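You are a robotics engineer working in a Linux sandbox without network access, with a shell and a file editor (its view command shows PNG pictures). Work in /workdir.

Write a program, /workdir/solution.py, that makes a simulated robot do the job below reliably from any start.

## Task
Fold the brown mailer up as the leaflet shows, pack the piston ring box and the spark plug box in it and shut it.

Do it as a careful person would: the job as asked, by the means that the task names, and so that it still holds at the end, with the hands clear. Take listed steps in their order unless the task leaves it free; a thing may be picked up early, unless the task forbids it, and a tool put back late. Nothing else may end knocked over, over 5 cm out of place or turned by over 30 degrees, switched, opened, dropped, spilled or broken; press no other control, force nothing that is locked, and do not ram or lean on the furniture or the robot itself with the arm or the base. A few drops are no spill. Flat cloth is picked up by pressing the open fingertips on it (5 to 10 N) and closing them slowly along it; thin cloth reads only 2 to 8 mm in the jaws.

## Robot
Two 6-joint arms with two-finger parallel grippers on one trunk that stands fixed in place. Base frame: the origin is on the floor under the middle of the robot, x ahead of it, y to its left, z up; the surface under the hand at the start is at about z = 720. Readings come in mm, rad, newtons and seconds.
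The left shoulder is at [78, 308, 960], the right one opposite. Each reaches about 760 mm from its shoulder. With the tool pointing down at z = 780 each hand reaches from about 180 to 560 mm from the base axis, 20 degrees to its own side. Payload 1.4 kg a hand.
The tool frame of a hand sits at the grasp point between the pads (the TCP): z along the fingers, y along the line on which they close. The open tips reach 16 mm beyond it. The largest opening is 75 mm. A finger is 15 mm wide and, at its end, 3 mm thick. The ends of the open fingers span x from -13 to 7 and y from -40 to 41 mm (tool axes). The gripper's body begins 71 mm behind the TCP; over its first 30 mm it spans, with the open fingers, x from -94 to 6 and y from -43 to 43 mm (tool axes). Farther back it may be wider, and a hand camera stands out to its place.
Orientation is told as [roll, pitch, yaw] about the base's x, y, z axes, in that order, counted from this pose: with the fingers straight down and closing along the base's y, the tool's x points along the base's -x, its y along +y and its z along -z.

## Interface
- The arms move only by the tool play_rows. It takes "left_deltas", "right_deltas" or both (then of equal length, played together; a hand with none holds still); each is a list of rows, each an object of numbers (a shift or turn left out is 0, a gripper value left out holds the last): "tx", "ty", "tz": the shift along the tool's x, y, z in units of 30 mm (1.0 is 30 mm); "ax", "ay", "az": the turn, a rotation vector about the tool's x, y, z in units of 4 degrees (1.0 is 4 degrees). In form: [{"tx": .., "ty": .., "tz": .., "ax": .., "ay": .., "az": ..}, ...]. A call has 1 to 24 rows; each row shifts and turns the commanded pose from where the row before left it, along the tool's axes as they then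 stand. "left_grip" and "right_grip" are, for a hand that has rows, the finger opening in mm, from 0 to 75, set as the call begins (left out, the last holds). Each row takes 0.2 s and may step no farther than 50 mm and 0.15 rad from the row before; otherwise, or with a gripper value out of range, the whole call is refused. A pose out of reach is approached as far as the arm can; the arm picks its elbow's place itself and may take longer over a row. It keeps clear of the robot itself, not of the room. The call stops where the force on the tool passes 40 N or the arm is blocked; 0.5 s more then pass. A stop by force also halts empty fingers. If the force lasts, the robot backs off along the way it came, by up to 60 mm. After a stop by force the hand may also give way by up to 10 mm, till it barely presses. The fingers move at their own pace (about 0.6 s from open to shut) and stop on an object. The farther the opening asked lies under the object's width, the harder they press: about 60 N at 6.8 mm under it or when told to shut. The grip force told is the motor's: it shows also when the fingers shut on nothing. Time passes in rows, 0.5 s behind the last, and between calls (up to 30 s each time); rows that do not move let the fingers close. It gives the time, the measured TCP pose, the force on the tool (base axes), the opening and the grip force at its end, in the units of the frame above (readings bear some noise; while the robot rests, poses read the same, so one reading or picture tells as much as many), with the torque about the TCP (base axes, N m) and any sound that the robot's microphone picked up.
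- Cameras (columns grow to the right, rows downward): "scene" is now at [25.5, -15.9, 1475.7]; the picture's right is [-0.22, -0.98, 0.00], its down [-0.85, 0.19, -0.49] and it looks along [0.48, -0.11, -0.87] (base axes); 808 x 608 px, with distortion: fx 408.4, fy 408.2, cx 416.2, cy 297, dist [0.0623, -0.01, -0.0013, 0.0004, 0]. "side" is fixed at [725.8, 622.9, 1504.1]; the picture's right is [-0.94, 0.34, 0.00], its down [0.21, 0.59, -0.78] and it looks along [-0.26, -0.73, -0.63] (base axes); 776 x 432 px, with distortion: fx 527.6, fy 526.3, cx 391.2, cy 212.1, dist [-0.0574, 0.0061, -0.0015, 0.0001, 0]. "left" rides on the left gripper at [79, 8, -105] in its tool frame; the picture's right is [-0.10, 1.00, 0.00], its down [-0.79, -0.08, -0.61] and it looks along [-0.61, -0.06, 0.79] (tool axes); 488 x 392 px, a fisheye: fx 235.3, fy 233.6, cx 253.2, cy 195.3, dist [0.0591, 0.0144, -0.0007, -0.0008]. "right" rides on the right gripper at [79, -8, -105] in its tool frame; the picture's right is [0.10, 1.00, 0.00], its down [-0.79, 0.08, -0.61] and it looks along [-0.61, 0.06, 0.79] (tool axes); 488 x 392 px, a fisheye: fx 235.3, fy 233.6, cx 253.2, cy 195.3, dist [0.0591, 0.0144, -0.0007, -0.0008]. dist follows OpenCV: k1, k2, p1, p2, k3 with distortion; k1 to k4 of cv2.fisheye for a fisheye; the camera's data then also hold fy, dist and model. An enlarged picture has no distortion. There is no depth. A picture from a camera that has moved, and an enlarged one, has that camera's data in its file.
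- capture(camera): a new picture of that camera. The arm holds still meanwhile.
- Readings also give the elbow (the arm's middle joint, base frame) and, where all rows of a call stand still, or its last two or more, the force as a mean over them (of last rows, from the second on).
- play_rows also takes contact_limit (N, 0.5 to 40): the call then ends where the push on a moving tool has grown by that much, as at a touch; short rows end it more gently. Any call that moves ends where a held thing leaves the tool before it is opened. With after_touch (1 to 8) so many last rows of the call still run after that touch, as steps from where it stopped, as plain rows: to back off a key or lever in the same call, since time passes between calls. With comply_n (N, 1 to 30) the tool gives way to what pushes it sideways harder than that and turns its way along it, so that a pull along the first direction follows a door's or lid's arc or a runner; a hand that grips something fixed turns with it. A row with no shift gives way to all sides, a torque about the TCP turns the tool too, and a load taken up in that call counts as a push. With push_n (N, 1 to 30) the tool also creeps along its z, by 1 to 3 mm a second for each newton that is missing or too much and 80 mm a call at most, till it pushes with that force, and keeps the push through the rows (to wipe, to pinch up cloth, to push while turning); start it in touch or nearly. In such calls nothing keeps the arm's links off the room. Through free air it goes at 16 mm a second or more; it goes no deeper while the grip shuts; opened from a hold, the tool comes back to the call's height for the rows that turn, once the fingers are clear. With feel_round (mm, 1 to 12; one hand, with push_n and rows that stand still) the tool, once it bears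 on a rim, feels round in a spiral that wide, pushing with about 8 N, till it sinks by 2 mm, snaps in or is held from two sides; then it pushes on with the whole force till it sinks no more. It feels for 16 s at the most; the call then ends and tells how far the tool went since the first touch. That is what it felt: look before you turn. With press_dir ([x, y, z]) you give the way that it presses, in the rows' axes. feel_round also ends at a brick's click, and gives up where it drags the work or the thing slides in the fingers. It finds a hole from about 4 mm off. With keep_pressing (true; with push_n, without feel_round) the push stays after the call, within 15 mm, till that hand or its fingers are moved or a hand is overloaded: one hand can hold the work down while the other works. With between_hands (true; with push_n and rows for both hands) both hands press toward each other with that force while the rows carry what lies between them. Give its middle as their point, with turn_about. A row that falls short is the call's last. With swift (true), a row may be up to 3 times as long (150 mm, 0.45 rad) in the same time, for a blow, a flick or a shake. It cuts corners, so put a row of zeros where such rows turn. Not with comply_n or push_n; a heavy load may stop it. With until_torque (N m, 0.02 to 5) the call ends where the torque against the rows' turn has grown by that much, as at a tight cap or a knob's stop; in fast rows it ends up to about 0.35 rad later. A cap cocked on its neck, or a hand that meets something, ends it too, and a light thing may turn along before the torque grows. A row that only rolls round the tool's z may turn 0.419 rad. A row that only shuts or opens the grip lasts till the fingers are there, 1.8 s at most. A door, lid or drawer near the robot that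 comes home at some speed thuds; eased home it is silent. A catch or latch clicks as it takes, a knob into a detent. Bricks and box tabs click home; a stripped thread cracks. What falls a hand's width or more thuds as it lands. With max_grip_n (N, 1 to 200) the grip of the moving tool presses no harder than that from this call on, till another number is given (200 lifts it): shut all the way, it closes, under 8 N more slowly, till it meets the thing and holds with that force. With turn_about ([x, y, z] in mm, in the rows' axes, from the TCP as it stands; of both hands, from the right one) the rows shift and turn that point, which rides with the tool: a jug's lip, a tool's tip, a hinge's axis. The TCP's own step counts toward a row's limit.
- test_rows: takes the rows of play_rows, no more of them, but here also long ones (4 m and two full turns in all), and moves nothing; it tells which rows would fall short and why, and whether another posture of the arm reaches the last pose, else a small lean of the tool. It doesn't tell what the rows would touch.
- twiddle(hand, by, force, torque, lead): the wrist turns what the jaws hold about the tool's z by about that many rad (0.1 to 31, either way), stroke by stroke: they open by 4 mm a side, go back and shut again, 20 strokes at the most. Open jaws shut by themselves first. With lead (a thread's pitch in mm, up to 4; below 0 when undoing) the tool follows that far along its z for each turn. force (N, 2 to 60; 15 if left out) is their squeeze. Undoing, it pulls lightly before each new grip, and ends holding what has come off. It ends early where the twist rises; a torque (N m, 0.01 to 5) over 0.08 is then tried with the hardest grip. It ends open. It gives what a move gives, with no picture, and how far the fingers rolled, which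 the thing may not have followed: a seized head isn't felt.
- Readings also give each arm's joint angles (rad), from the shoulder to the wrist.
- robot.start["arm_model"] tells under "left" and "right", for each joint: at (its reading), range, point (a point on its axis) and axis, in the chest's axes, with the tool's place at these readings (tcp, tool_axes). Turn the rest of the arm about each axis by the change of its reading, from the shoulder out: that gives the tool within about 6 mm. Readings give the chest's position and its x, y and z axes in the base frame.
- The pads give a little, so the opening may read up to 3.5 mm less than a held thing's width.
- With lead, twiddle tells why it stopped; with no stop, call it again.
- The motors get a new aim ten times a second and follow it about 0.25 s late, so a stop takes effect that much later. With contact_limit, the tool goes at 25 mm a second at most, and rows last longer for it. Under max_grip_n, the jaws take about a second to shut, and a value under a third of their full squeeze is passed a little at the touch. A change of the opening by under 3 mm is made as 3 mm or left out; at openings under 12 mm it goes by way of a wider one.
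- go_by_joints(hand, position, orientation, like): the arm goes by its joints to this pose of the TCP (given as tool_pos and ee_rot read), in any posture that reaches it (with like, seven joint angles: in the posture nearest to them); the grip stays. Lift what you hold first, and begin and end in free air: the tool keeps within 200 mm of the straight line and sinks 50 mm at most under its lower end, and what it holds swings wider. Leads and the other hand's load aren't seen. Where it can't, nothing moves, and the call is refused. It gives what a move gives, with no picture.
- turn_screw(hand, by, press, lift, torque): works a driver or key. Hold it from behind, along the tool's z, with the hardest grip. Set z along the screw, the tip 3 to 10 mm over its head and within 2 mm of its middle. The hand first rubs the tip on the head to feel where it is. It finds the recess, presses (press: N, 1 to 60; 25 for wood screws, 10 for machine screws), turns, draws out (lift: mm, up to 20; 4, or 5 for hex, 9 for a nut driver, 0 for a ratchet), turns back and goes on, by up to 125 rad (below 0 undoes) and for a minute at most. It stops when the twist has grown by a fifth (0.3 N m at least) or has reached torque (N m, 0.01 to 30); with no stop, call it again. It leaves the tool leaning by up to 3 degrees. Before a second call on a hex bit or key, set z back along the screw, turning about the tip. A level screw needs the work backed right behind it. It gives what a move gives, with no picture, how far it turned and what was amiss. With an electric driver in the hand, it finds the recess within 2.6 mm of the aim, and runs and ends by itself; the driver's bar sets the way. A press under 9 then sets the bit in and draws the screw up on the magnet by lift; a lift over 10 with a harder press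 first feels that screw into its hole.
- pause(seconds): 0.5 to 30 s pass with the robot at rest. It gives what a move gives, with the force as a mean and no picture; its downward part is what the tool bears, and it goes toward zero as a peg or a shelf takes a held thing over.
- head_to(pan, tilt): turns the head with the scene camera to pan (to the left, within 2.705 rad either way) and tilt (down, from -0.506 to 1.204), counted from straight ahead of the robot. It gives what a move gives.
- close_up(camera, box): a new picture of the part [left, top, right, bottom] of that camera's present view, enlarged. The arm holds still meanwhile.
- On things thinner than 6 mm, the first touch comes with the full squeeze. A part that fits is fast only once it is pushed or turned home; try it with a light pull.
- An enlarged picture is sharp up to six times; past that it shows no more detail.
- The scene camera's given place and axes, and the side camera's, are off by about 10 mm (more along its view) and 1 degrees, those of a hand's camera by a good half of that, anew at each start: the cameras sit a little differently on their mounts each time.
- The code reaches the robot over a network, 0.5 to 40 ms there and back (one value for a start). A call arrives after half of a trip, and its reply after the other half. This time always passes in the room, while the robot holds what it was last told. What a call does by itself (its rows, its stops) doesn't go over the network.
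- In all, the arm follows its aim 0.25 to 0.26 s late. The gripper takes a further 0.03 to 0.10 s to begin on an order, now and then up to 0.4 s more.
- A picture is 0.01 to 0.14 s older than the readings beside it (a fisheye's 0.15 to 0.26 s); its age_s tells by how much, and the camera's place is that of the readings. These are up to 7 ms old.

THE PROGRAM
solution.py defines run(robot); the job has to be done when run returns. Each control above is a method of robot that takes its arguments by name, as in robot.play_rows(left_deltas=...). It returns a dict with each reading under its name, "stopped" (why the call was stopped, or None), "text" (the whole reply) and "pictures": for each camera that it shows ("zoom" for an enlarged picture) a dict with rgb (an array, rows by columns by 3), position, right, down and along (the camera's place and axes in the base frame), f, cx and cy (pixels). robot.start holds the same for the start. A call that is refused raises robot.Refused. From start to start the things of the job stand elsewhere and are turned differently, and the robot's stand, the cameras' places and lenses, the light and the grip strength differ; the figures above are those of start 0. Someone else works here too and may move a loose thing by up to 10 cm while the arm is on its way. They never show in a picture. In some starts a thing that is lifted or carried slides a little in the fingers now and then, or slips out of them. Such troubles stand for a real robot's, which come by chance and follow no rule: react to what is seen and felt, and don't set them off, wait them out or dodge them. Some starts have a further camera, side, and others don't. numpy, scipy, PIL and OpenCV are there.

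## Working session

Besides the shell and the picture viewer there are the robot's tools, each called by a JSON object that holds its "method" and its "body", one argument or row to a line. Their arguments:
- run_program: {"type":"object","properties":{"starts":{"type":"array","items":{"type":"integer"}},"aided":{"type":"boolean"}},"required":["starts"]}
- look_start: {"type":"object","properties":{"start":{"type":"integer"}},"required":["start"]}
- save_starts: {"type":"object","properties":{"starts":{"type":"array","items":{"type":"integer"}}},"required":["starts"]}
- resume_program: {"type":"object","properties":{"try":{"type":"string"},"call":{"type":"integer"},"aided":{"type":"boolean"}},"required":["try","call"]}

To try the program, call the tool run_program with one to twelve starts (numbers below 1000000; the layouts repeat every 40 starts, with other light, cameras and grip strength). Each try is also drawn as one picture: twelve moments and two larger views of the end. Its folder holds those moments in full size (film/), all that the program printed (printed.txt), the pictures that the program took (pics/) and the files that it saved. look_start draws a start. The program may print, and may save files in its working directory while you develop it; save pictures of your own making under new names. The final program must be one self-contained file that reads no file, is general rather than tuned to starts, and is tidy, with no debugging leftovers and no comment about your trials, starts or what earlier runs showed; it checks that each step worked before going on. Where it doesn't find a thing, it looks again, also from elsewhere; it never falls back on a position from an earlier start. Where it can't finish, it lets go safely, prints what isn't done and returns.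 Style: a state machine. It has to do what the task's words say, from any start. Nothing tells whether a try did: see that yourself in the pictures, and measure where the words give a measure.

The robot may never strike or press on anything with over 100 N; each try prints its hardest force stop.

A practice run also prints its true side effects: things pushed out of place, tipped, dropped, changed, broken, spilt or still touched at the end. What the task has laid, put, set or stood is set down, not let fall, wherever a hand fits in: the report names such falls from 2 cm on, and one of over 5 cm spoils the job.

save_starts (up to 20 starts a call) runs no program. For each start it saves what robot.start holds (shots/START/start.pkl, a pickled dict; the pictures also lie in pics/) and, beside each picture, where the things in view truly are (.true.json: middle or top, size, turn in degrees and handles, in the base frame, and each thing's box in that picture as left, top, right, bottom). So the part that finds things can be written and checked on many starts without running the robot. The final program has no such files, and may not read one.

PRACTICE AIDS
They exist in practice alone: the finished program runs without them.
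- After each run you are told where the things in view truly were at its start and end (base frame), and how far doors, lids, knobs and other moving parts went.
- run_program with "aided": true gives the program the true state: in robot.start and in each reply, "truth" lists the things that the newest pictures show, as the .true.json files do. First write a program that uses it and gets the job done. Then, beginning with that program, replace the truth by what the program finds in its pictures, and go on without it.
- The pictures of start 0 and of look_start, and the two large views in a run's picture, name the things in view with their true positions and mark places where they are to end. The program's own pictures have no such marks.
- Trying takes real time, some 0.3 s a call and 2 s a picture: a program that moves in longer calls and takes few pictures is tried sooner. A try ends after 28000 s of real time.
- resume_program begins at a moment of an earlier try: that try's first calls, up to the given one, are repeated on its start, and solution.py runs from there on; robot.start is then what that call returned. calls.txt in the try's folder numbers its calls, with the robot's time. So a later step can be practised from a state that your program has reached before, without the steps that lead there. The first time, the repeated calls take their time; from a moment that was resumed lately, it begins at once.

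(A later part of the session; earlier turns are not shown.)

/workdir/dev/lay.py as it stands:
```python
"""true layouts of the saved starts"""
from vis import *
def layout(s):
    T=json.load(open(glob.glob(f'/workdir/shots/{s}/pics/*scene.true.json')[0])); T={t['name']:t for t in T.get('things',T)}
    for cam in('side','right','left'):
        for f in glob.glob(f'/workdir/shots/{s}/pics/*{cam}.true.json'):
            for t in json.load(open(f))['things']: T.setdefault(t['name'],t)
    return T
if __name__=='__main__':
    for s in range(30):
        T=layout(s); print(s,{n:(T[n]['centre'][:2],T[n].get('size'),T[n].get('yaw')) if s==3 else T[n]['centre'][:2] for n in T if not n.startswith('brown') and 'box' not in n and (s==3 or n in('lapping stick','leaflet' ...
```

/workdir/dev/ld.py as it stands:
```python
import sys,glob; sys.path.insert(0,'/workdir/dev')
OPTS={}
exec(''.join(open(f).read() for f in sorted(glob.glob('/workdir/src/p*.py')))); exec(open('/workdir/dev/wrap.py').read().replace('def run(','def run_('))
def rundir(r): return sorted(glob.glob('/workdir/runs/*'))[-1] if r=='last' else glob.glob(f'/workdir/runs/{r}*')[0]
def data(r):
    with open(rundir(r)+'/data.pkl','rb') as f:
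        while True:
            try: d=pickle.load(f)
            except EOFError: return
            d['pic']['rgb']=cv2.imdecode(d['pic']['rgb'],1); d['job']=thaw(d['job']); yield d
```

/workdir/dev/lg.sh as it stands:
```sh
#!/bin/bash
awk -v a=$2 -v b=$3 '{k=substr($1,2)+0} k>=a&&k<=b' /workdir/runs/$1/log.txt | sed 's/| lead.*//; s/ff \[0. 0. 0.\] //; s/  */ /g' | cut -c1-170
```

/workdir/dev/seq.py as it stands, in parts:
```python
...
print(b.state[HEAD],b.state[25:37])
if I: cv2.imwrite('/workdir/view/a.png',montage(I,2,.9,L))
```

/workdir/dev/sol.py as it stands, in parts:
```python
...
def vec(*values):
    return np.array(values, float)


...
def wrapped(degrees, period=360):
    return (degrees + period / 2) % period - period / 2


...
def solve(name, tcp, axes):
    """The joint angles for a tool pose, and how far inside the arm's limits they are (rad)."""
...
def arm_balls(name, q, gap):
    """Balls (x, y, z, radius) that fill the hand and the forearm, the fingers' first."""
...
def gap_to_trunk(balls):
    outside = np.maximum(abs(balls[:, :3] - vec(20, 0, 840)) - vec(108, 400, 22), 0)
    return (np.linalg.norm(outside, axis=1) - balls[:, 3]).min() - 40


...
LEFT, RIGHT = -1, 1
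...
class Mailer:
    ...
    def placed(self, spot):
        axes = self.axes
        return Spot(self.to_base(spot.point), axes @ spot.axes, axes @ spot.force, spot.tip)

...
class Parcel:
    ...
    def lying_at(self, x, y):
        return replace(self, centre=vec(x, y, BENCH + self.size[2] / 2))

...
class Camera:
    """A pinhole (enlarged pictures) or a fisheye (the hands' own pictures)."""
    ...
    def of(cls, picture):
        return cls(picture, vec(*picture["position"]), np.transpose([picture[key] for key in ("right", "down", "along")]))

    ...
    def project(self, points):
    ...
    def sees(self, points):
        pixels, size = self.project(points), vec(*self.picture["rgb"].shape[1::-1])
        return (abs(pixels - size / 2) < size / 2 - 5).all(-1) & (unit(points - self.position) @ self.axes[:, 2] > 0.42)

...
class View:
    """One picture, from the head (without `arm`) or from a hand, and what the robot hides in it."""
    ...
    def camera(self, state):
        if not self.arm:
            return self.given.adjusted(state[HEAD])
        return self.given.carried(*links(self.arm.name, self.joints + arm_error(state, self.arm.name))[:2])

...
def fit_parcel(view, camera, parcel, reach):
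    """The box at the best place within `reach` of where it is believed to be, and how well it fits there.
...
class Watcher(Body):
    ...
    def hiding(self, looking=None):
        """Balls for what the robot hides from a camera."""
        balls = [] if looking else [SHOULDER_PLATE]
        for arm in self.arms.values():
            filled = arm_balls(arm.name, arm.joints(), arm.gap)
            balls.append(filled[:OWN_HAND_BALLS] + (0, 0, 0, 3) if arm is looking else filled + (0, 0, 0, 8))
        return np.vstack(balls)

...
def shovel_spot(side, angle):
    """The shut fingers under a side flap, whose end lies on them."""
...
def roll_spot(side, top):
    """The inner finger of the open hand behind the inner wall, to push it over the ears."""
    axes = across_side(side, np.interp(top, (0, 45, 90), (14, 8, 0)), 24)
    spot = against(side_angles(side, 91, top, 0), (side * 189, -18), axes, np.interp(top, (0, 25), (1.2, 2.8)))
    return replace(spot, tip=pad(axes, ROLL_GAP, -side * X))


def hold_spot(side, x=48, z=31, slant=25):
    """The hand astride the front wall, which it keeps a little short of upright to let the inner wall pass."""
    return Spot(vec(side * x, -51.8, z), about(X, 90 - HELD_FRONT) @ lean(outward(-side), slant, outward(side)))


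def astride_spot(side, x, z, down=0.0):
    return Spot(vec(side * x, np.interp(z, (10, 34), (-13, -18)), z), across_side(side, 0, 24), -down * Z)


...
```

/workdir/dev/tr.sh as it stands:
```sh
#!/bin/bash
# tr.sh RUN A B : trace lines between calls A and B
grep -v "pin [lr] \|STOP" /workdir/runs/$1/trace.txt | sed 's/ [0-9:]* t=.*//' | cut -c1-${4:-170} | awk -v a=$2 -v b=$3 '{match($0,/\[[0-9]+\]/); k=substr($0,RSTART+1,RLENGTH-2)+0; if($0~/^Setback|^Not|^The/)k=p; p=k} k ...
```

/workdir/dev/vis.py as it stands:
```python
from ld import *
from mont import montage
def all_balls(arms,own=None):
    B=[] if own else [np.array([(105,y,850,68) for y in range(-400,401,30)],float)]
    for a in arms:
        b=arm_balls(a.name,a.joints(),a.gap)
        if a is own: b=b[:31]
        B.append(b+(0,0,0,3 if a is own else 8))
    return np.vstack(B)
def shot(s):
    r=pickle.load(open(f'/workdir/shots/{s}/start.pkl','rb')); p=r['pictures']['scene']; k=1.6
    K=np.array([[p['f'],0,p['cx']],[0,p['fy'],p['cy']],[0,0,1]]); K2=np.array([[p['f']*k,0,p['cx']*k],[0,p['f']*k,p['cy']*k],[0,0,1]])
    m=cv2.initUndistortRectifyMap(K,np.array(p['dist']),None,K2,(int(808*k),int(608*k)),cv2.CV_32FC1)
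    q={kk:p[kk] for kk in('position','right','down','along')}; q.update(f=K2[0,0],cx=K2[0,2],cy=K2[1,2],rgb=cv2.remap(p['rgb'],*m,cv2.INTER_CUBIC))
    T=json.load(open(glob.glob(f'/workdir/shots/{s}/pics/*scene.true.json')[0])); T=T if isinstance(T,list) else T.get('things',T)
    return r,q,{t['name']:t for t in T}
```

```bash
cd /workdir/dev; cat > t_arms.py <<'E'
from lay import *
def gaps(hs,side,m):
    a,o=('left','right') if side==LEFT else ('right','left'); h=m.placed(hs); qh,mh=solve(o,h.tcp,h.axes); hb=arm_balls(o,qh,2.5); best=(999,)
    for nm,sp,g in [('sh',shovel_spot(side,92),0)]+[(f'roll{t}',roll_spot(side,t),52) for t in(0,45,70,90)]+[('a65',astride_spot(side,65,52),52),('a63',astride_spot(side,63,34),52),('a76',astride_spot(side,76,12),31)]:
        s=m.placed(sp); b=arm_balls(a,solve(a,s.tcp,s.axes)[0],g); d=np.linalg.norm(b[:,None,:3]-hb[None,:,:3],axis=2)-b[:,None,3]-hb[None,:,3]
        best=min(best,(round(d.min()),nm,*map(int,np.unravel_index(d.argmin(),d.shape))))
    return best,round(mh,2),round(gap_to_trunk(hb))
for x,z,sl in((48,31,25),(48,33,32),(45,33,35),(46,35,38),(42,35,42)):
    print(x,z,sl)
    for c in((412,10,-97),(400,40,-90),(410,-100,-83),(400,-100,-97)):
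        m=Mailer(vec(*c[:2],720),c[2]); print('   ',c,[gaps(hold_spot(-side,x,z,sl),side,m) for side in(RIGHT,LEFT)])
E
python3 t_arms.py
```

```text
48 31 25
    (412, 10, -97) [((5, 'a63', 36, 36), np.float64(0.98), 143), ((8, 'a63', 36, 36), np.float64(1.03), 132)]
    (400, 40, -90) [((2, 'a63', 36, 36), np.float64(0.88), 128), ((4, 'a63', 36, 36), np.float64(1.1), 128)]
    (410, -100, -83) [((8, 'a65', 6, 8), np.float64(0.87), 130), ((8, 'a65', 15, 17), np.float64(0.73), 141)]
    (400, -100, -97) [((6, 'a63', 36, 36), np.float64(0.86), 131), ((5, 'a63', 36, 36), np.float64(0.73), 120)]
48 33 32
    (412, 10, -97) [((21, 'roll90', 6, 8), np.float64(0.95), 145), ((21, 'roll90', 15, 17), np.float64(0.92), 131)]
    (400, 40, -90) [((21, 'roll90', 6, 8), np.float64(0.81), 128), ((21, 'roll90', 15, 17), np.float64(1.0), 128)]
    (410, -100, -83) [((21, 'roll90', 6, 8), np.float64(1.04), 129), ((21, 'roll90', 15, 17), np.float64(0.67), 143)]
    (400, -100, -97) [((21, 'roll90', 6, 8), np.float64(0.99), 133), ((21, 'roll90', 15, 17), np.float64(0.67), 119)]
45 33 35
    (412, 10, -97) [((24, 'roll90', 6, 8), np.float64(0.94), 145), ((24, 'roll90', 15, 17), np.float64(0.89), 131)]
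    (400, 40, -90) [((24, 'roll90', 6, 8), np.float64(0.79), 128), ((24, 'roll90', 15, 17), np.float64(0.96), 128)]
    (410, -100, -83) [((24, 'roll90', 6, 8), np.float64(1.09), 129), ((24, 'roll90', 15, 17), np.float64(0.65), 143)]
    (400, -100, -97) [((24, 'roll90', 6, 8), np.float64(1.03), 133), ((24, 'roll90', 15, 17), np.float64(0.65), 119)]
46 35 38
    (412, 10, -97) [((31, 'roll90', 6, 8), np.float64(0.93), 147), ((31, 'roll90', 15, 17), np.float64(0.84), 130)]
    (400, 40, -90) [((31, 'roll90', 6, 8), np.float64(0.76), 129), ((31, 'roll90', 15, 17), np.float64(0.92), 129)]
    (410, -100, -83) [((31, 'roll90', 6, 8), np.float64(1.1), 128), ((31, 'roll90', 15, 17), np.float64(0.62), 145)]
    (400, -100, -97) [((31, 'roll90', 6, 8), np.float64(1.03), 135), ((31, 'roll90', 15, 17), np.float64(0.62), 118)]
42 35 42
    (412, 10, -97) [((34, 'roll90', 6, 8), np.float64(0.87), 147), ((34, 'roll90', 15, 17), np.float64(0.8), 130)]
    (400, 40, -90) [((34, 'roll90', 6, 8), np.float64(0.74), 129), ((34, 'roll90', 15, 17), np.float64(0.89), 129)]
    (410, -100, -83) [((34, 'roll90', 6, 8), np.float64(1.05), 128), ((34, 'roll90', 15, 17), np.float64(0.59), 145)]
    (400, -100, -97) [((34, 'roll90', 6, 8), np.float64(0.97), 135), ((34, 'roll90', 15, 17), np.float64(0.6), 118)]
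```

```bash
cd /workdir; dev/tr.sh 078_start3 55 62 220;  dev/lg.sh 078_start3 58 60; dev/tr.sh 078_start3 405 470 200; dev/lg.sh 078_start0 80 84
```

```text
   [55] gripped r goal [-295.1   32.7    6. ] miss [-3.8  1.1  2.2] F [-3.9  0.1 -0.3] gap 54.0 15.5
   [60] TEXT right hand out of reach, approached as far as the arm can: row 1 (row 1: the arm can't take that pose from this posture; short by 0.0 mm and 0.052 rad)
Setback in park: a row fell short
== [60] recover
[58] r n3 goal [-193.6 -127.1 14.7] miss [-2.4 1.1 3.1] rot [0. 0.8 0.1] F [2.9 1.1 2.3] g 54.4 15.2 
[59] r n2 goal [-193.6 -127.1 8.7] ff [ 0. 0. -2.] miss [ 0.4 1.4 -2.6] rot [0.1 0.3 0.1] F [3. 0.2 5.3] g 54.4 15.2 
[60] r n2 goal [-193.6 -127.1 8.7] ff [ 0. 0. -2.] miss [ 1.8 0.6 -4.3] rot [ 0. -0.1 0.2] F [1.3 0.5 1.7] g 74.9 0.1 
[405] LOOK 0.82 box 440,-86,0 -97 t0 | 
== [405] pack
[408] LOOK 0.80 box 440,-86,0 -97 t0 | rfe=89 rbe=89 ro=90 rt=81 ri=98
[412] sight l 0.00 corr [0. 0. 0.]
   [412] parcel from hand 1.22 [-4.7  5.1 -6.7] -1.0
   [419] gripped l goal [-237.1  176.9    1. ] miss [-2.3  0.2  0.2] F [-1.  -1.   1.1] gap 54.4 14.0
   [424] in hand 0.74 [ 1.5 18.3 -8.7] 91.33333333333333
   [429] inside l goal [-19.  -10.   16.5] miss [-4.2 -2.9 -6.6] F [-2.6 -0.9  3.6] gap 54.4 14.1
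   [434] down l goal [-19.   -8.   10.5] miss [-4.  -4.3 -4.4] F [-0.6 -0.1  2.1] gap 54.4 14.7
[437] sight l 0.31 corr [3.5 6.4 7.8]
[438] LOOK 0.42 box 429,-81,0 -98 t0 | pisto [-20.4  -5.9  11. ] 0 | F=89 B=89
[438] LOOK 0.70 box 429,-81,0 -98 t0 | pisto [-20.4  -5.9  11. ] 0 | F=89 B=89
Setback in pack: the mailer has moved
== [438] recover
[445] LOOK 0.78 box 429,-81,0 -98 t0 | pisto [-20.4  -5.9  11. ] 0 | rfe=89 rbe=89 ro=90 rt=81 ri=98
== [446] park
== [446] drag
   [455] hold l goal [-47.6 -50.8  30.7] miss [-3.  -3.2 -2.7] F [ 2.   0.4 15.7] gap 2.5 37.4
[457] LOOK 0.81 box 429,-81,2 -98 t2 | pisto [-20.4  -5.9  13. ] 0 | F=89[86] B=89
[464] LOOK 0.74 box 416,-82,0 -88 t0 | pisto [-20.2  -6.3  11. ] 0 | rfe=89 rbe=89 ro=90 rt=81 ri=98
[465] LOOK 0.79 box 416,-82,0 -88 t0 | pisto [-20.2  -6.3  11. ] 0 | rfe=89 rbe=89 ro=90 rt=81 ri=98
== [465] pack
[468] LOOK 0.79 box 416,-82,0 -88 t0 | pisto [-20.2  -6.3  11. ] 0 | rfe=89 rbe=89 ro=90 rt=81 ri=98
[80] l n4 goal [-114.8 -0.3 2.8] ff [ 0. 0. -6.] miss [ 2.3 0.8 -3.5] rot [ 0.2 -0.7 -0.2] F [ 0.4 -1. 6.6] g 0.0 44.0 
[81] r n3 goal [ -0.2 231.9 9.8] miss [-3.2 0.4 2.5] rot [-0. 0.6 0.1] F [ 0.1 -1.3 1.8] g 0.0 42.5 
[82] r n1 goal [ -0.2 231.9 9.8] miss [ 2. -0.9 -2.6] rot [-0.1 -0.6 0.1] F [ 0.4 -1. -1.8] g 0.0 42.9 
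[83] r n4 goal [ -0.2 231.9 2.8] ff [ 0. 0. -6.] miss [-2.8 3. 0.1] rot [0.9 0.6 0.1] F [ 1.4 -0.7 8.8] g 0.0 43.5 
[84] l n21 goal [-222.3 -164.3 2.8] ff [-1.5 -3. -6. ] miss [-21.3 -35.9 -4.3] rot [-1.6 0.9 4.3] F [0.3 0.1 0. ] g 0.0 44.3 
[84] r n21 goal [-353.2 59.1 2.8] ff [-2.5 -2.2 -6. ] miss [-87.2 -56.5 8.4] rot [-0.1 4.7 6.9] F [-0.1 0.3 1.7] g 0.0 0.1 
```

```bash
cd /workdir; grep -h "in hand\|packed [01]" runs/078_start*/trace.txt | cut -c1-100; for s in 2 14 6 3 20; do echo "-- $s"; n=$(grep -m1 "== .* shut" runs/078_start$s/trace.txt | sed 's/== \[//; s/\].*//'); dev/tr.sh 078_start$s $n 999 200 | sed 's/pisto.*spark[^|]*|//' | grep -v "park\|drag\|recover$"; done
```

```text
   [459] in hand 0.73 [ 0.5 12.5 -8.7] -88.66666666666667
   [468] packed 0.58 [-20.4  -6.3  10.1] -2.1134646092217366
   [484] in hand 0.83 [ 0.7 -0.8  5.3] -2.0
   [495] packed 0.77 [ 29.9 -19.2  25.5] -1.1323211578538235
   [408] in hand 1.04 [-0.1 -1.9 -4.7] 0.0
   [418] packed 0.78 [-20.3   7.   10.8] -0.9030001607033853
   [435] in hand 0.99 [-0.6 -1.7  1.3] 1.0
   [446] packed 0.78 [ 27.8 -12.4  23.5] -1.3249942692605288
   [457] in hand 0.87 [0.  6.1 2. ] -1.333333333333333
   [465] packed 0.66 [-21.5   5.3  10.1] -0.9701866130414203
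   [485] in hand 0.87 [ 3.  -2.2  5.3] -4.333333333333332
   [498] packed 0.75 [ 24.6 -15.5  22.1] -0.11697192894368413
   [424] in hand 0.74 [ 1.5 18.3 -8.7] 91.33333333333333
   [479] in hand 0.87 [-0.2 -2.8  1.3] 0.0
   [488] packed 0.64 [ 27.1 -16.9  25.5] -3.277424451347329
   [416] in hand 0.69 [ 3.   2.9 -2.7] 92.0
   [425] packed 0.64 [-20.9   6.4  10.8] -0.029718927511183324
   [440] in hand 0.88 [-0.7 -4.2  5.3] 0.0
   [452] packed 0.62 [23.1 -7.2 18.8] -2.4207391823359643
-- 2
[525] LOOK 0.70 box 403,14,0 -88 t0 |  lw=92 rw=87
== [525] shut
[532] peek vee box 401,14,0 -88 t0 |  F=89 B=91 lid=17 tf=127 lw=92 rw=87
[539] peek 72 box 415,15,0 -89 t0 |  F=90 lid=79 tf=108 lw=92 rw=89
[549] LOOK 0.60 box 412,16,0 -89 t0 |  lw=92 rw=89[84]
[549] LOOK 0.66 box 412,16,0 -89 t0 |  lw=92[87] rw=89[84]
Setback in shut: the lid does not stay shut
[554] LOOK 0.66 box 412,16,0 -89 t0 |  lw=92[86] rw=89
== [554] shut
[556] sight r 0.37 corr [ 2.9  0.3 -1.1]
[557] LOOK 0.35 box 412,16,0 -89 t0 |  F=89[87] B=91[93] lid=91[65] tf=88[113] lw=92[86] rw=89
[557] LOOK 0.29 box 412,16,0 -89 t0 |  F=89[87] B=91[93] lid=91[65] tf=88[113] lw=92[86] rw=89
[558] LOOK 0.04 box 412,16,0 -89 t0 |  F=89[87] B=91[93] lid=91[65] tf=88[113] lw=92[86] rw=89
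[558] LOOK 0.06 box 412,16,0 -89 t0 |  F=89[87] B=91[93] lid=91[65] tf=88[113] lw=92[86] rw=89
[558] LOOK 0.07 box 412,16,0 -89 t0 |  F=89[87] B=91[93] lid=91[65] tf=88[113] lw=92[86] rw=89
Setback in shut: the mailer is not to be seen
[565] LOOK 0.09 box 412,16,0 -89 t0 |  lw=92[86] rw=89
[565] LOOK 0.08 box 412,16,0 -89 t0 |  lw=92[86] rw=89
[566] LOOK 0.68 box 412,16,0 -89 t0 |  lw=92 rw=89[84]
== [566] shut
[573] peek vee box 413,16,0 -89 t0 |  F=89 B=91 lid=92 tf=88 lfe=89 lt=82 lw=92 rfe=89 ro=90 rt=81 ri=98 rw=89
[578] peek 72 box 417,18,0 -88 t0 |  F=89 B=91 lid=92 tf=88 lfe=89 lt=82 lw=92 rfe=89 ro=90 rt=81 ri=98 rw=89
[588] LOOK 0.67 box 412,13,0 -88 t0 |  lw=92[85] rw=89[81]
The mailer is folded, packed and shut.
-- 14
[559] LOOK 0.75 box 406,15,0 -89 t0 |  lw=92[86] rw=88[82]
== [559] shut
[569] peek vee box 404,15,0 -89 t0 |  F=89 B=91 lid=18 tf=127 lw=92 rw=88
[576] peek 72 box 414,15,0 -89 t0 |  F=90 B=91 lid=80 tf=115 lw=92 rw=89
[586] LOOK 0.75 box 415,15,0 -89 t0 |  lfe=89 lo=90 lt=81 li=98 rt=81
Setback in shut: the lid does not stay shut
[591] LOOK 0.76 box 415,15,0 -89 t0 |  lfe=89 lo=90 lt=81 li=98 rt=81
== [591] shut
[600] LOOK 0.76 box 415,15,0 -89 t0 |  lfe=89 lo=90 lt=81 li=98 rt=81
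The mailer is folded, packed and shut.
-- 6
[532] LOOK 0.79 box 407,4,0 -94 t0 |  lw=93[88] rw=86[80]
== [532] shut
Setback in shut: stopped in row 5 (right hand): the held thing left the tool; the commanded pose is now the measured one
[550] LOOK 0.78 box 405,4,0 -94 t0 |  lfe=89 lt=81 lw=93 rt=81 rw=86[79]
== [550] shut
Setback in shut: stopped in row 5 (right hand): the held thing left the tool; the commanded pose is now the measured one
[566] LOOK 0.78 box 404,5,0 -94 t0 |  lfe=89 lt=81 lw=93 rt=81 rw=86[79]
== [566] shut
[576] peek vee box 404,5,0 -94 t0 |  F=89 B=91 lid=17 tf=124 lw=93 rw=86
[583] peek 72 box 421,1,1 -93 t0 |  F=90 lid=79 tf=100 lw=93 rw=89
[593] LOOK 0.58 box 418,-1,0 -93 t0 |  lfe=89 lt=81 rfe=89[78] ro=90 rt=81
[593] LOOK 0.80 box 418,-1,0 -93 t0 |  lfe=89 lt=81 rfe=89[79] ro=90 rt=81
The mailer is folded, packed and shut.
-- 3
[567] LOOK 0.77 box 420,-82,0 -88 t0 |  lw=92 rw=91
== [567] shut
[576] peek vee box 418,-82,0 -88 t0 |  F=89 B=91 lid=19 tf=127 lw=92 rw=91
[582] peek 72 box 430,-82,0 -87 t0 |  F=90 lid=79 tf=112 lw=92 rw=91
[592] LOOK 0.61 box 430,-82,0 -87 t0 |  F=89 rfe=89[80] rbe=89 ro=90 rt=81 ri=98 rw=91
[592] LOOK 0.78 box 430,-82,0 -87 t0 |  F=89 rfe=89[80] rbe=89 ro=90 rt=81[86] ri=98 rw=91
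The mailer is folded, packed and shut.
-- 20
[561] LOOK 0.77 box 433,-81,0 -94 t0 |  lw=93 rw=86
== [561] shut
[571] peek vee box 432,-81,0 -94 t0 |  F=89 B=91 lid=19 tf=121 lw=93 rw=86
[577] peek 72 box 441,-83,0 -94 t0 |  F=90 B=91 lid=77 tf=114 lfe=89 lt=81 lw=93 rfe=89 ro=90 rt=81 ri=98 rw=89
[587] LOOK 0.65 box 442,-83,0 -94 t0 |  F=89[93] tf=88 rfe=89 rbe=89 ro=90 rt=81 ri=98 rw=89[84]
The mailer is folded, packed and shut.
```

```bash
cd /workdir; python3 - <<'E'
import cv2,glob,numpy as np
ims=[]
for r,n in(('2',549),('14',586),('14',600),('3',592),('20',587),('6',593)):
    im=cv2.imread(glob.glob(f'runs/078_start{r}/v{n}_*scene.jpg')[0]); h,w=im.shape[:2]; im=im[int(h*.3):int(h*.95),int(w*.22):int(w*.78)]; im=cv2.resize(im,(450,392)); cv2.putText(im,f'{r}:{n}',(5,20),0,.7,(0,255,255),2); ims.append(im)
cv2.imwrite('view/a.png',np.vstack([np.hstack(ims[:3]),np.hstack(ims[3:])]))
E
```

```text
(no output)
```

View /workdir/view/a.png

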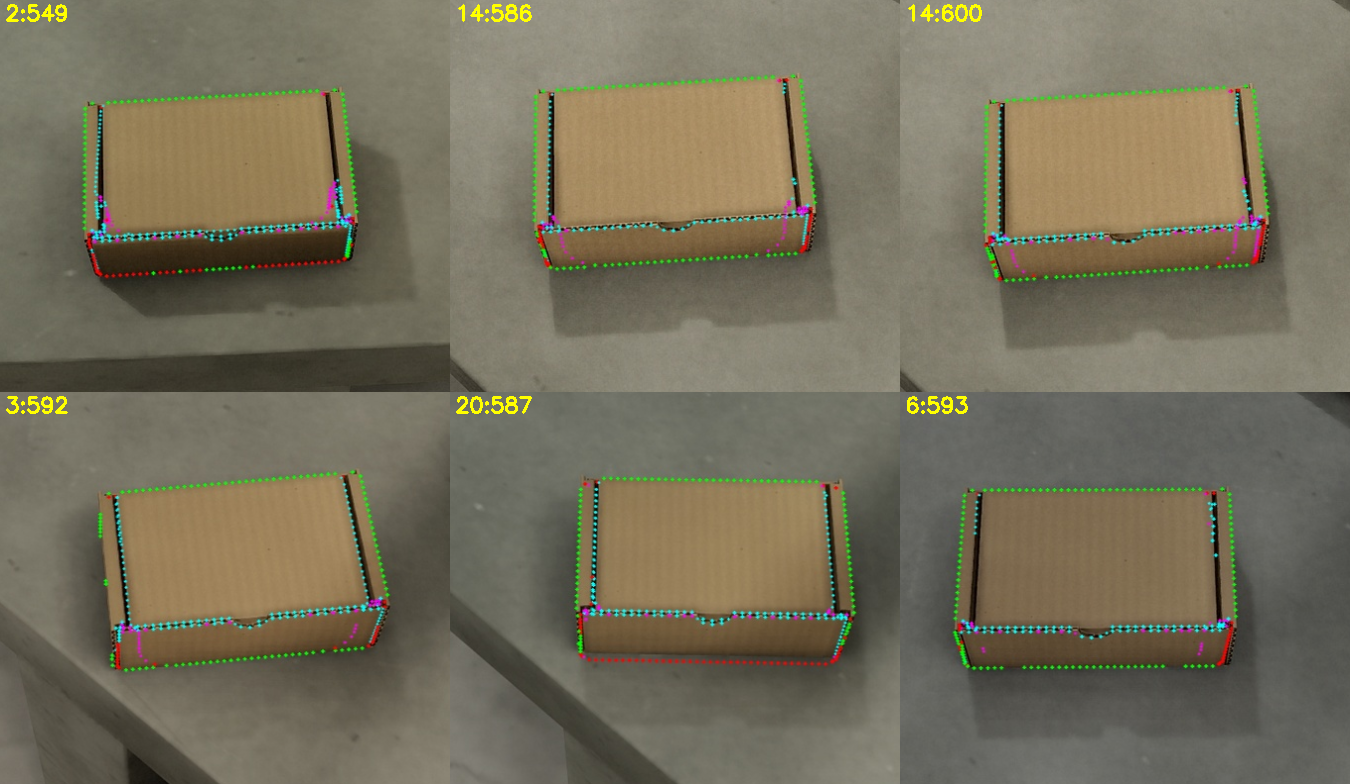

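```bash
cd /workdir/dev; cat > t_lp.py <<'E'
from ld import *
import sys
for run in sys.argv[1:]:
  out=[]
  for d in data(run):
    if d['name']!='close_up': continue
    j=d['job']; box=d['kw']['box']; T=d['truth']
    if box[2]-box[0]>200 and box[3]-box[1]>175: continue
    view=View(Camera.of(d['pic']),j.casts['scene'],j.hiding()); cam=view.camera(j.belief.state)
    for p in j.parcels:
        if p.centre is None or p.packed: continue
        u=cam.project(p.centre); h,w=d['pic']['rgb'].shape[:2]
        if abs(u[0]-w/2)<w*.1 and abs(u[1]-h/2)<h*.1 or box[0]==0 and cam.sees(p.centre):
            f,s=fit_parcel(view,cam,p.lying_at(*p.centre[:2]),24); t=T.get(p.name)
            out.append(f"{d['n']}{p.name[0]} {s:.2f}"+(f" e{np.linalg.norm(f.centre[:2]-t['centre'][:2]):.0f}/{wrapped(f.yaw-t['yaw'],180):.0f}" if t else ''))
            if s<0.72: cv2.imwrite('../view/a.png',d['pic']['rgb'][...,::-1])
  print(run,'; '.join(out))
E
python3 t_lp.py 078_start0 078_start2 078_start3 078_start29 078_start12
```

```text
078_start0 18p 1.12 e6/-0; 20s 1.10 e7/-0; 33p 1.12 e6/-0; 34s 1.08 e7/-0; 53p 1.22 e7/-0; 54s 1.03 e10/-1; 71p 1.04 e9/-1; 72s 1.06 e10/0; 95p 1.05 e10/-1; 96s 1.07 e11/0; 174p 1.02 e16/-2; 175s 1.16 e17/-1
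078_start2 18p 1.12 e5/-0; 20s 1.41 e6/1; 33p 1.06 e6/0; 34s 1.39 e6/1; 42p 1.03 e4/0; 43s 1.32 e4/0; 62p 1.00 e5/0; 63s 1.24 e6/1; 130p 1.05 e5/0; 131s 1.15 e6/-0; 206p 1.03 e4/0; 207s 1.22 e5/-0; 395p 1.01 e5/0; 396s 1.18 e6/-0; 423s 1.21 e6/-0
078_start3 18p 1.12 e10/-0; 20s 0.93 e8/-0; 34p 1.13 e11/-0; 35s 1.09 e10/-1; 43p 1.07 e11/-0; 44s 1.13 e10/-1; 68p 0.04 e168/47; 70p 0.97 e9/-1; 71s 1.08 e11/-1; 84p 1.00 e12/0; 85s 1.10 e11/-1; 171p 0.98 e11/0; 172s 1.08 e11/-1; 409p 1.03 e12/0; 410s 1.16 e11/-1; 446s 1.18 e12/-1; 469s 1.18 e12/-1
078_start29 18p 1.04 e6/0; 20s 1.30 e8/0; 33p 1.05 e8/1; 34s 1.17 e10/1; 54p 1.11 e9/0; 55s 1.11 e11/1; 68p 1.08 e10/1; 69s 1.17 e11/1; 182p 1.05 e15/1; 183s 1.17 e16/2; 311p 1.06 e18/2; 312s 1.17 e19/2
078_start12 18p 1.34 e4/0; 20s 1.26 e6/0; 33p 0.77 e4/0; 34s 1.28 e6/0; 50p 0.79 e5/0; 51s 0.92 e6/0; 110p 0.69 e5/0; 112p 0.70 e5/0; 118p 0.70 e6/0; 119s 0.93 e6/1
```

```bash
cd /workdir; wc -l src/*.py; cat src/p4_motion.py
```

```text
   302 src/p1_arm.py
   185 src/p2_mailer.py
   460 src/p3_sight.py
   317 src/p4_motion.py
   806 src/p5_job.py
  2070 total
# ------------------------------------------------------------------ moving

BACK_OF_BENCH = (410, 65), (560, 500)      # distance from the front edge and height of the ramp and the leaflet


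def rest_spot(name):
    return Spot(vec(290, 420 * SIDES[name], 905), POINTING_DOWN)


def joint_path(corners):
    """Rows of joint angles through the corners, eased at both ends."""
    corners = np.array(corners)
    lengths = abs(np.diff(corners, axis=0) / vec(0.08, 0.08, 0.08, 0.11, 0.11, 0.12)).max(1)
    marks = np.r_[0, np.cumsum(lengths)]
    strides = np.r_[0.5, np.ones(max(0, int(np.ceil(marks[-1] - 1.6)))), 0.6, 0.35, 0.15]
    stations = np.cumsum(strides) / strides.sum() * marks[-1]
    return list(np.transpose([np.interp(stations, marks, joint) for joint in corners.T]))


class Body:
    """Both arms, moved one at a time and kept clear of each other and of the work."""

    def __init__(self, robot):
        self.robot = robot
        self.arms = {side: Arm(name, robot.start) for side, name in ((LEFT, "left"), (RIGHT, "right"))}
        self.mailer = self.edge = None
        self.parcels = []
        self.clicks = 0

    def call(self, control, **arguments):
        reply = getattr(self.robot, control)(**arguments)
        self.clicks += "click" in reply["text"]
        if "left_tool_pos" in reply:
            for arm in self.arms.values():
                arm.read(reply)
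        return reply

    def other(self, arm):
        return self.arms[RIGHT if arm is self.arms[LEFT] else LEFT]

    def play_together(self, commands, **options):
        rows = {arm.name + "_deltas": arm.rows(poses) for arm, poses in commands.items()}
        length = max(map(len, rows.values()))
        rows = {key: some + [{"tx": 0.0}] * (length - len(some)) for key, some in rows.items()}
        for first in range(0, length, 24):
            reply = self.call("play_rows", **{key: some[first:first + 24] for key, some in rows.items()}, **options)
            options = {}
            if reply["stopped"] or "out of reach" in reply["text"]:
                for arm in commands:
                    arm.start_over()
                raise Setback(reply["stopped"] or "a row fell short")
        return reply

    def play(self, arm, commands, grip=None, squeeze=200):
        options = {} if grip is None else {arm.name + "_grip": float(grip), "max_grip_n": float(squeeze)}
        return self.play_together({arm: commands}, **options)

    def move(self, arm, spots, pace=12, **options):
        return self.play(arm, arm.follow(spots, pace), **options)

    def work(self, arm, spots, pace=12, **options):
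        """Moves through spots that are given in the mailer's frame."""
        return self.move(arm, [self.mailer.placed(spot) for spot in spots], pace, **options)

    def set_grip(self, arm, opening, squeeze=200):
        return self.play(arm, [arm.sent] * (6 if squeeze < 200 else 2), grip=opening, squeeze=squeeze)

    def touch_down(self, arm, spot, force):
        """Sets the fingertips gently on a spot (base frame) and presses down."""
        self.move(arm, [spot.shifted(7 * Z)])
        self.settle(arm, 2.5)
        self.play(arm, arm.follow([replace(spot, force=-3 * Z)], 2.5) + arm.follow([replace(spot, force=-force * Z)], 12))

    def settle(self, arm, within=1.2):
        for _ in range(3):
            if np.linalg.norm(arm.miss()) < within:
                break
            before = arm.motors
            self.play(arm, arm.nudge())
            arm.slack = np.clip(arm.slack + arm.motors - before, -BACKLASH, BACKLASH)

    def go_by_joints(self, arm, spot):
        """The one move to an absolute pose; after it the commanded pose is known."""
        (tcp, axes), = arm.follow([spot], np.inf)[-1:]
        turned = Rotation.from_matrix(axes @ POINTING_DOWN).as_euler("xyz")
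        self.call("go_by_joints", hand=arm.name, position=tcp.tolist(), orientation=turned.tolist(),
                  like=np.insert(arm.wanted, 2, 0).tolist())
        arm.sent = tcp, axes

    def depth(self, points):
        """How far behind the bench's front edge points are."""
        normal, offset = self.edge
        return points @ normal - offset

    def gap_to_back(self, balls):
        """How far the balls are from what stands along the back of the bench."""
        if self.edge is None:
            return np.inf
        depth, height = self.depth(balls[:, :3]), balls[:, 2] - BENCH
        return min((np.hypot(np.maximum(back - depth, 0), np.maximum(height - top, 0)) - balls[:, 3]).min()
                   for back, top in BACK_OF_BENCH)

    def room_at(self, arm, spot, gap):
        """How comfortable a spot is for an arm: below 0 it is out of reach or too near the trunk."""
        margin = arm.margin(spot)
        if margin < 0.06:
            return margin - 0.06
        balls = arm_balls(arm.name, arm.joints_for(spot), gap)
        return min(margin - 0.06, (gap_to_trunk(balls) - 20) / 100, (self.gap_to_back(balls) - 10) / 100, 0.25)

    def clearance(self, arm, q, gap):
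        balls, other = arm_balls(arm.name, q, gap), self.other(arm)
        gaps = [(balls[:, 2] - balls[:, 3]).min() - BENCH, self.gap_to_back(balls), gap_to_trunk(balls) - 5,
                gap_between(balls, arm_balls(other.name, other.wanted, other.gap)) - 10]
        gaps += [parcel.gap_to(balls) for parcel in self.parcels if not parcel.held]
        if self.mailer:
            gaps += self.mailer.gaps_to(balls).values()
        return min(gaps)

    def route(self, arm, end, gap):
        """The first of a few ways through the air that keeps clear of everything, else the clearest."""
        def raised(q, by):
            tcp, axes = links(arm.name, q)[:2]
            higher, margin = solve(arm.name, tcp + by * Z, axes)
            return higher if margin > 0.05 or by == 0 else None

        start = arm.wanted
        rest = arm.joints_for(rest_spot(arm.name))
        heights = sorted(product((0, 40, 90, 150), repeat=2), key=sum)
        ways = [[start, raised(start, up), *by, raised(end, down), end] for by in ([], [rest]) for up, down in heights]
        ends = [(links(arm.name, q)[0], self.clearance(arm, q, gap)) for q in (start, end)]
        best, best_slack = None, -np.inf
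        for corners in ways:
            if any(corner is None for corner in corners):
                continue
            path, slack = joint_path(corners), np.inf
            for q in path[:-1]:
                tcp = links(arm.name, q)[0]
                needed = min(22, *(room + 0.1 * np.linalg.norm(tcp - place) - 3 for place, room in ends))
                slack = min(slack, self.clearance(arm, q, gap) - needed)
                if slack < min(best_slack, 0):
                    break
            if slack > best_slack:
                best, best_slack = path, slack
            if slack >= 0:
                break
        return best

    def travel(self, arm, spot, grip=None):
        if arm.margin(spot) < -0.05:
            raise Setback(f"the {arm.name} hand cannot reach {spot.point.round()}")
        path = self.route(arm, arm.joints_for(spot), max(arm.gap, grip or 0))
        self.play(arm, arm.swing(path[:-1]) + [arm.step_to(spot)], grip=grip)

    def rest(self, arm):
        self.travel(arm, rest_spot(arm.name))



# ------------------------------------------------------------------ looking

HEAD_PAN, HEAD_TILT = -0.05, 1.05
SHOULDER_PLATE = np.array([(105, y, 850, 68) for y in range(-400, 401, 30)], float)
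OWN_HAND_BALLS = 31
GOOD_SHARE, GOOD_PARCEL = 0.62, 0.7


class Watcher(Body):
    """The body with its three cameras, and what they tell of the work and of the arms' own errors."""

    def __init__(self, robot):
        super().__init__(robot)
        pictures = robot.start["pictures"]
        self.belief = Belief()
        self.casts = {name: colour_cast(pictures[name]) for name in ("scene", *SIDES)}
        self.mounts = {arm.name: fit_mount(Camera.of(pictures[arm.name]).seen_from(*arm.reading)) for arm in self.arms.values()}
        self.head = None

    def adopt(self):
        self.mailer = mailer_of(self.belief.state)
        for arm in self.arms.values():
            arm.offset = arm_error(self.belief.state, arm.name)

    def expect(self, angles, spread=12):
        for hinge, angle in angles.items():
            self.belief.expect(hinge_index(hinge), angle, spread)
        self.adopt()

    def hiding(self, looking=None):
        """Balls for what the robot hides from a camera."""
        balls = [] if looking else [SHOULDER_PLATE]
        for arm in self.arms.values():
            filled = arm_balls(arm.name, arm.joints(), arm.gap)
            balls.append(filled[:OWN_HAND_BALLS] + (0, 0, 0, 3) if arm is looking else filled + (0, 0, 0, 8))
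        return np.vstack(balls)

    def head_view(self, point, radius):
        """An enlarged picture of what lies within a radius of a point."""
        size = vec(*self.head.picture["rgb"].shape[1::-1])
        half = np.minimum(self.head.picture["f"] * radius / np.linalg.norm(point - self.head.position) * size / size[1], size / 2)
        middle = np.clip(self.head.project(point), half, size - half)
        box = np.r_[middle - half, middle + half].round().astype(int).tolist()
        picture = self.call("close_up", camera="scene", box=box)["pictures"]["zoom"]
        return View(Camera.of(picture), self.casts["scene"], self.hiding())

    def hand_view(self, arm):
        time.sleep(0.4)
        picture = self.call("capture", camera=arm.name)["pictures"][arm.name]
        if self.mounts[arm.name][1] < 0.7 and arm.gap > 74:
            anew = fit_mount(Camera.of(picture).seen_from(*arm.reading))
            self.mounts[arm.name] = max(self.mounts[arm.name], anew, key=lambda mount: mount[1])
        self.belief.expect(SLACK[arm.name], 0, SLACK_SPREAD)
        self.belief.loosen(ZEROS[arm.name], 0.03)
        self.adopt()
        return View(replace(self.mounts[arm.name][0], picture=picture), self.casts[arm.name], self.hiding(arm), arm)

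    def explain(self, view, needed=GOOD_SHARE):
        state, information, share = self.belief.fit(view)
        if share >= needed:
            self.belief.accept(state, information)
            self.adopt()
        return share >= needed

    def search_mailer(self):
        """Finds the mailer wherever it is on the bench."""
        view = self.head_view(vec(440, -60, BENCH), 420)
        for place in self.belief.search(view):
            self.belief.expect(PLACE, place, (10, 10, 4))
            if self.explain(view, 0.5):
                return view
        raise Setback("the mailer is not to be seen")

    def look(self):
        """Sees from the head how the mailer lies after it was touched."""
        view = self.head_view(self.mailer.to_base(vec(0, 50, 50)), 205)
        for place, hinges in (((2.5, 2.5, 1.2), 3.2), ((12, 12, 6), 10)):
            self.belief.loosen(PLACE, place)
            self.belief.loosen(HINGES, hinges)
            if self.explain(view):
                return
        self.search_mailer()

    def sight(self, arm, load=np.zeros((0, 4))):
        """Sees from a hand where its fingers truly are; a mailer that is not where it was is a setback."""
        self.belief.loosen(PLACE, (0.5, 0.5, 0.15))
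        self.belief.loosen(HINGES, 0.7)
        view = self.hand_view(arm)
        view.balls = np.vstack([view.balls, load])
        if not self.explain(view, 0.5):
            before = self.mailer
            self.look()
            if np.linalg.norm(self.mailer.to_base(FLOOR_CORNERS) - before.to_base(FLOOR_CORNERS), axis=1).max() > 10:
                raise Setback("the mailer has moved")
            self.explain(view, 0.35)
        return view

    def sight_parcel(self, arm, parcel):
        """Sees from a hand just where a box lies; one that is not about where it was is a setback."""
        view = self.hand_view(arm)
        self.explain(view, 0.5)
        found, score = fit_parcel(view, view.camera(self.belief.state), parcel, 20)
        self.note("parcel from hand", round(score, 2), found.centre - parcel.centre, wrapped(found.yaw - parcel.yaw, 180))
        if score < GOOD_PARCEL or abs(wrapped(found.yaw - parcel.yaw, 180)) > 20:
            raise Setback(f"the {parcel.name} is not where it was")
        parcel.centre, parcel.yaw = found.centre, found.yaw

    def look_at_parcel(self, parcel):
        """Finds a box from the head: where it was, else anywhere on the bench; says whether it is there."""
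        for anywhere in (False, True):
            if anywhere:
                view = self.head_view(vec(520, 40, BENCH), 380)
                found, score = search_parcel(view, view.camera(self.belief.state), parcel)
                if score < 0.3:
                    return False
                parcel.centre = found.centre
            if parcel.centre is not None:
                view = self.head_view(parcel.centre, 130)
                found, score = fit_parcel(view, view.camera(self.belief.state), parcel.lying_at(*parcel.centre[:2]), 24)
                if score > GOOD_PARCEL:
                    parcel.centre, parcel.yaw = found.centre, found.yaw
                    return True
        return False

    def look_at_parcels(self):
        for parcel in self.parcels:
            if not parcel.packed and not self.look_at_parcel(parcel):
                raise Setback(f"the {parcel.name} is not to be seen")

    def calibrate(self, arm):
        """A look at the flat blank from two sides tells the arm's errors."""
        side = SIDES[arm.name]
        x, y, _ = self.mailer.to_base(40 * Y)
        for swing, tilt in ((0, 5), (50 * side, 30)):
            for nearer in range(0, 300, 15):
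                point = vec(np.clip(x - nearer / 2, 360, 430), side * np.clip(side * y + 70 + nearer, -40, 250), BENCH + 110)
                away = bearing(point - arm_base(arm.name))
                spot = Spot(point, lean(away - swing, tilt, away + 180 + swing))
                if arm.margin(spot) > 0.15:
                    break
            self.travel(arm, spot, grip=75)
            self.sight(arm)
        self.rest(arm)

    def survey(self):
        """Takes the hands out of the view, then finds the mailer, the boxes and the bench's edge."""
        for arm in self.arms.values():
            self.go_by_joints(arm, rest_spot(arm.name))
        self.call("head_to", pan=HEAD_PAN, tilt=HEAD_TILT)
        self.head = Camera.of(self.call("capture", camera="scene")["pictures"]["scene"])
        self.belief.state[PLACE] = 400, -100, -90
        view = self.search_mailer()
        self.look()
        for arm in self.arms.values():
            self.calibrate(arm)
        self.look_at_parcels()
        on_bench = np.array([thing.centre for thing in (self.mailer, *self.parcels)])
        self.edge = find_bench_edge(view, view.camera(self.belief.state), on_bench)[1:]
```

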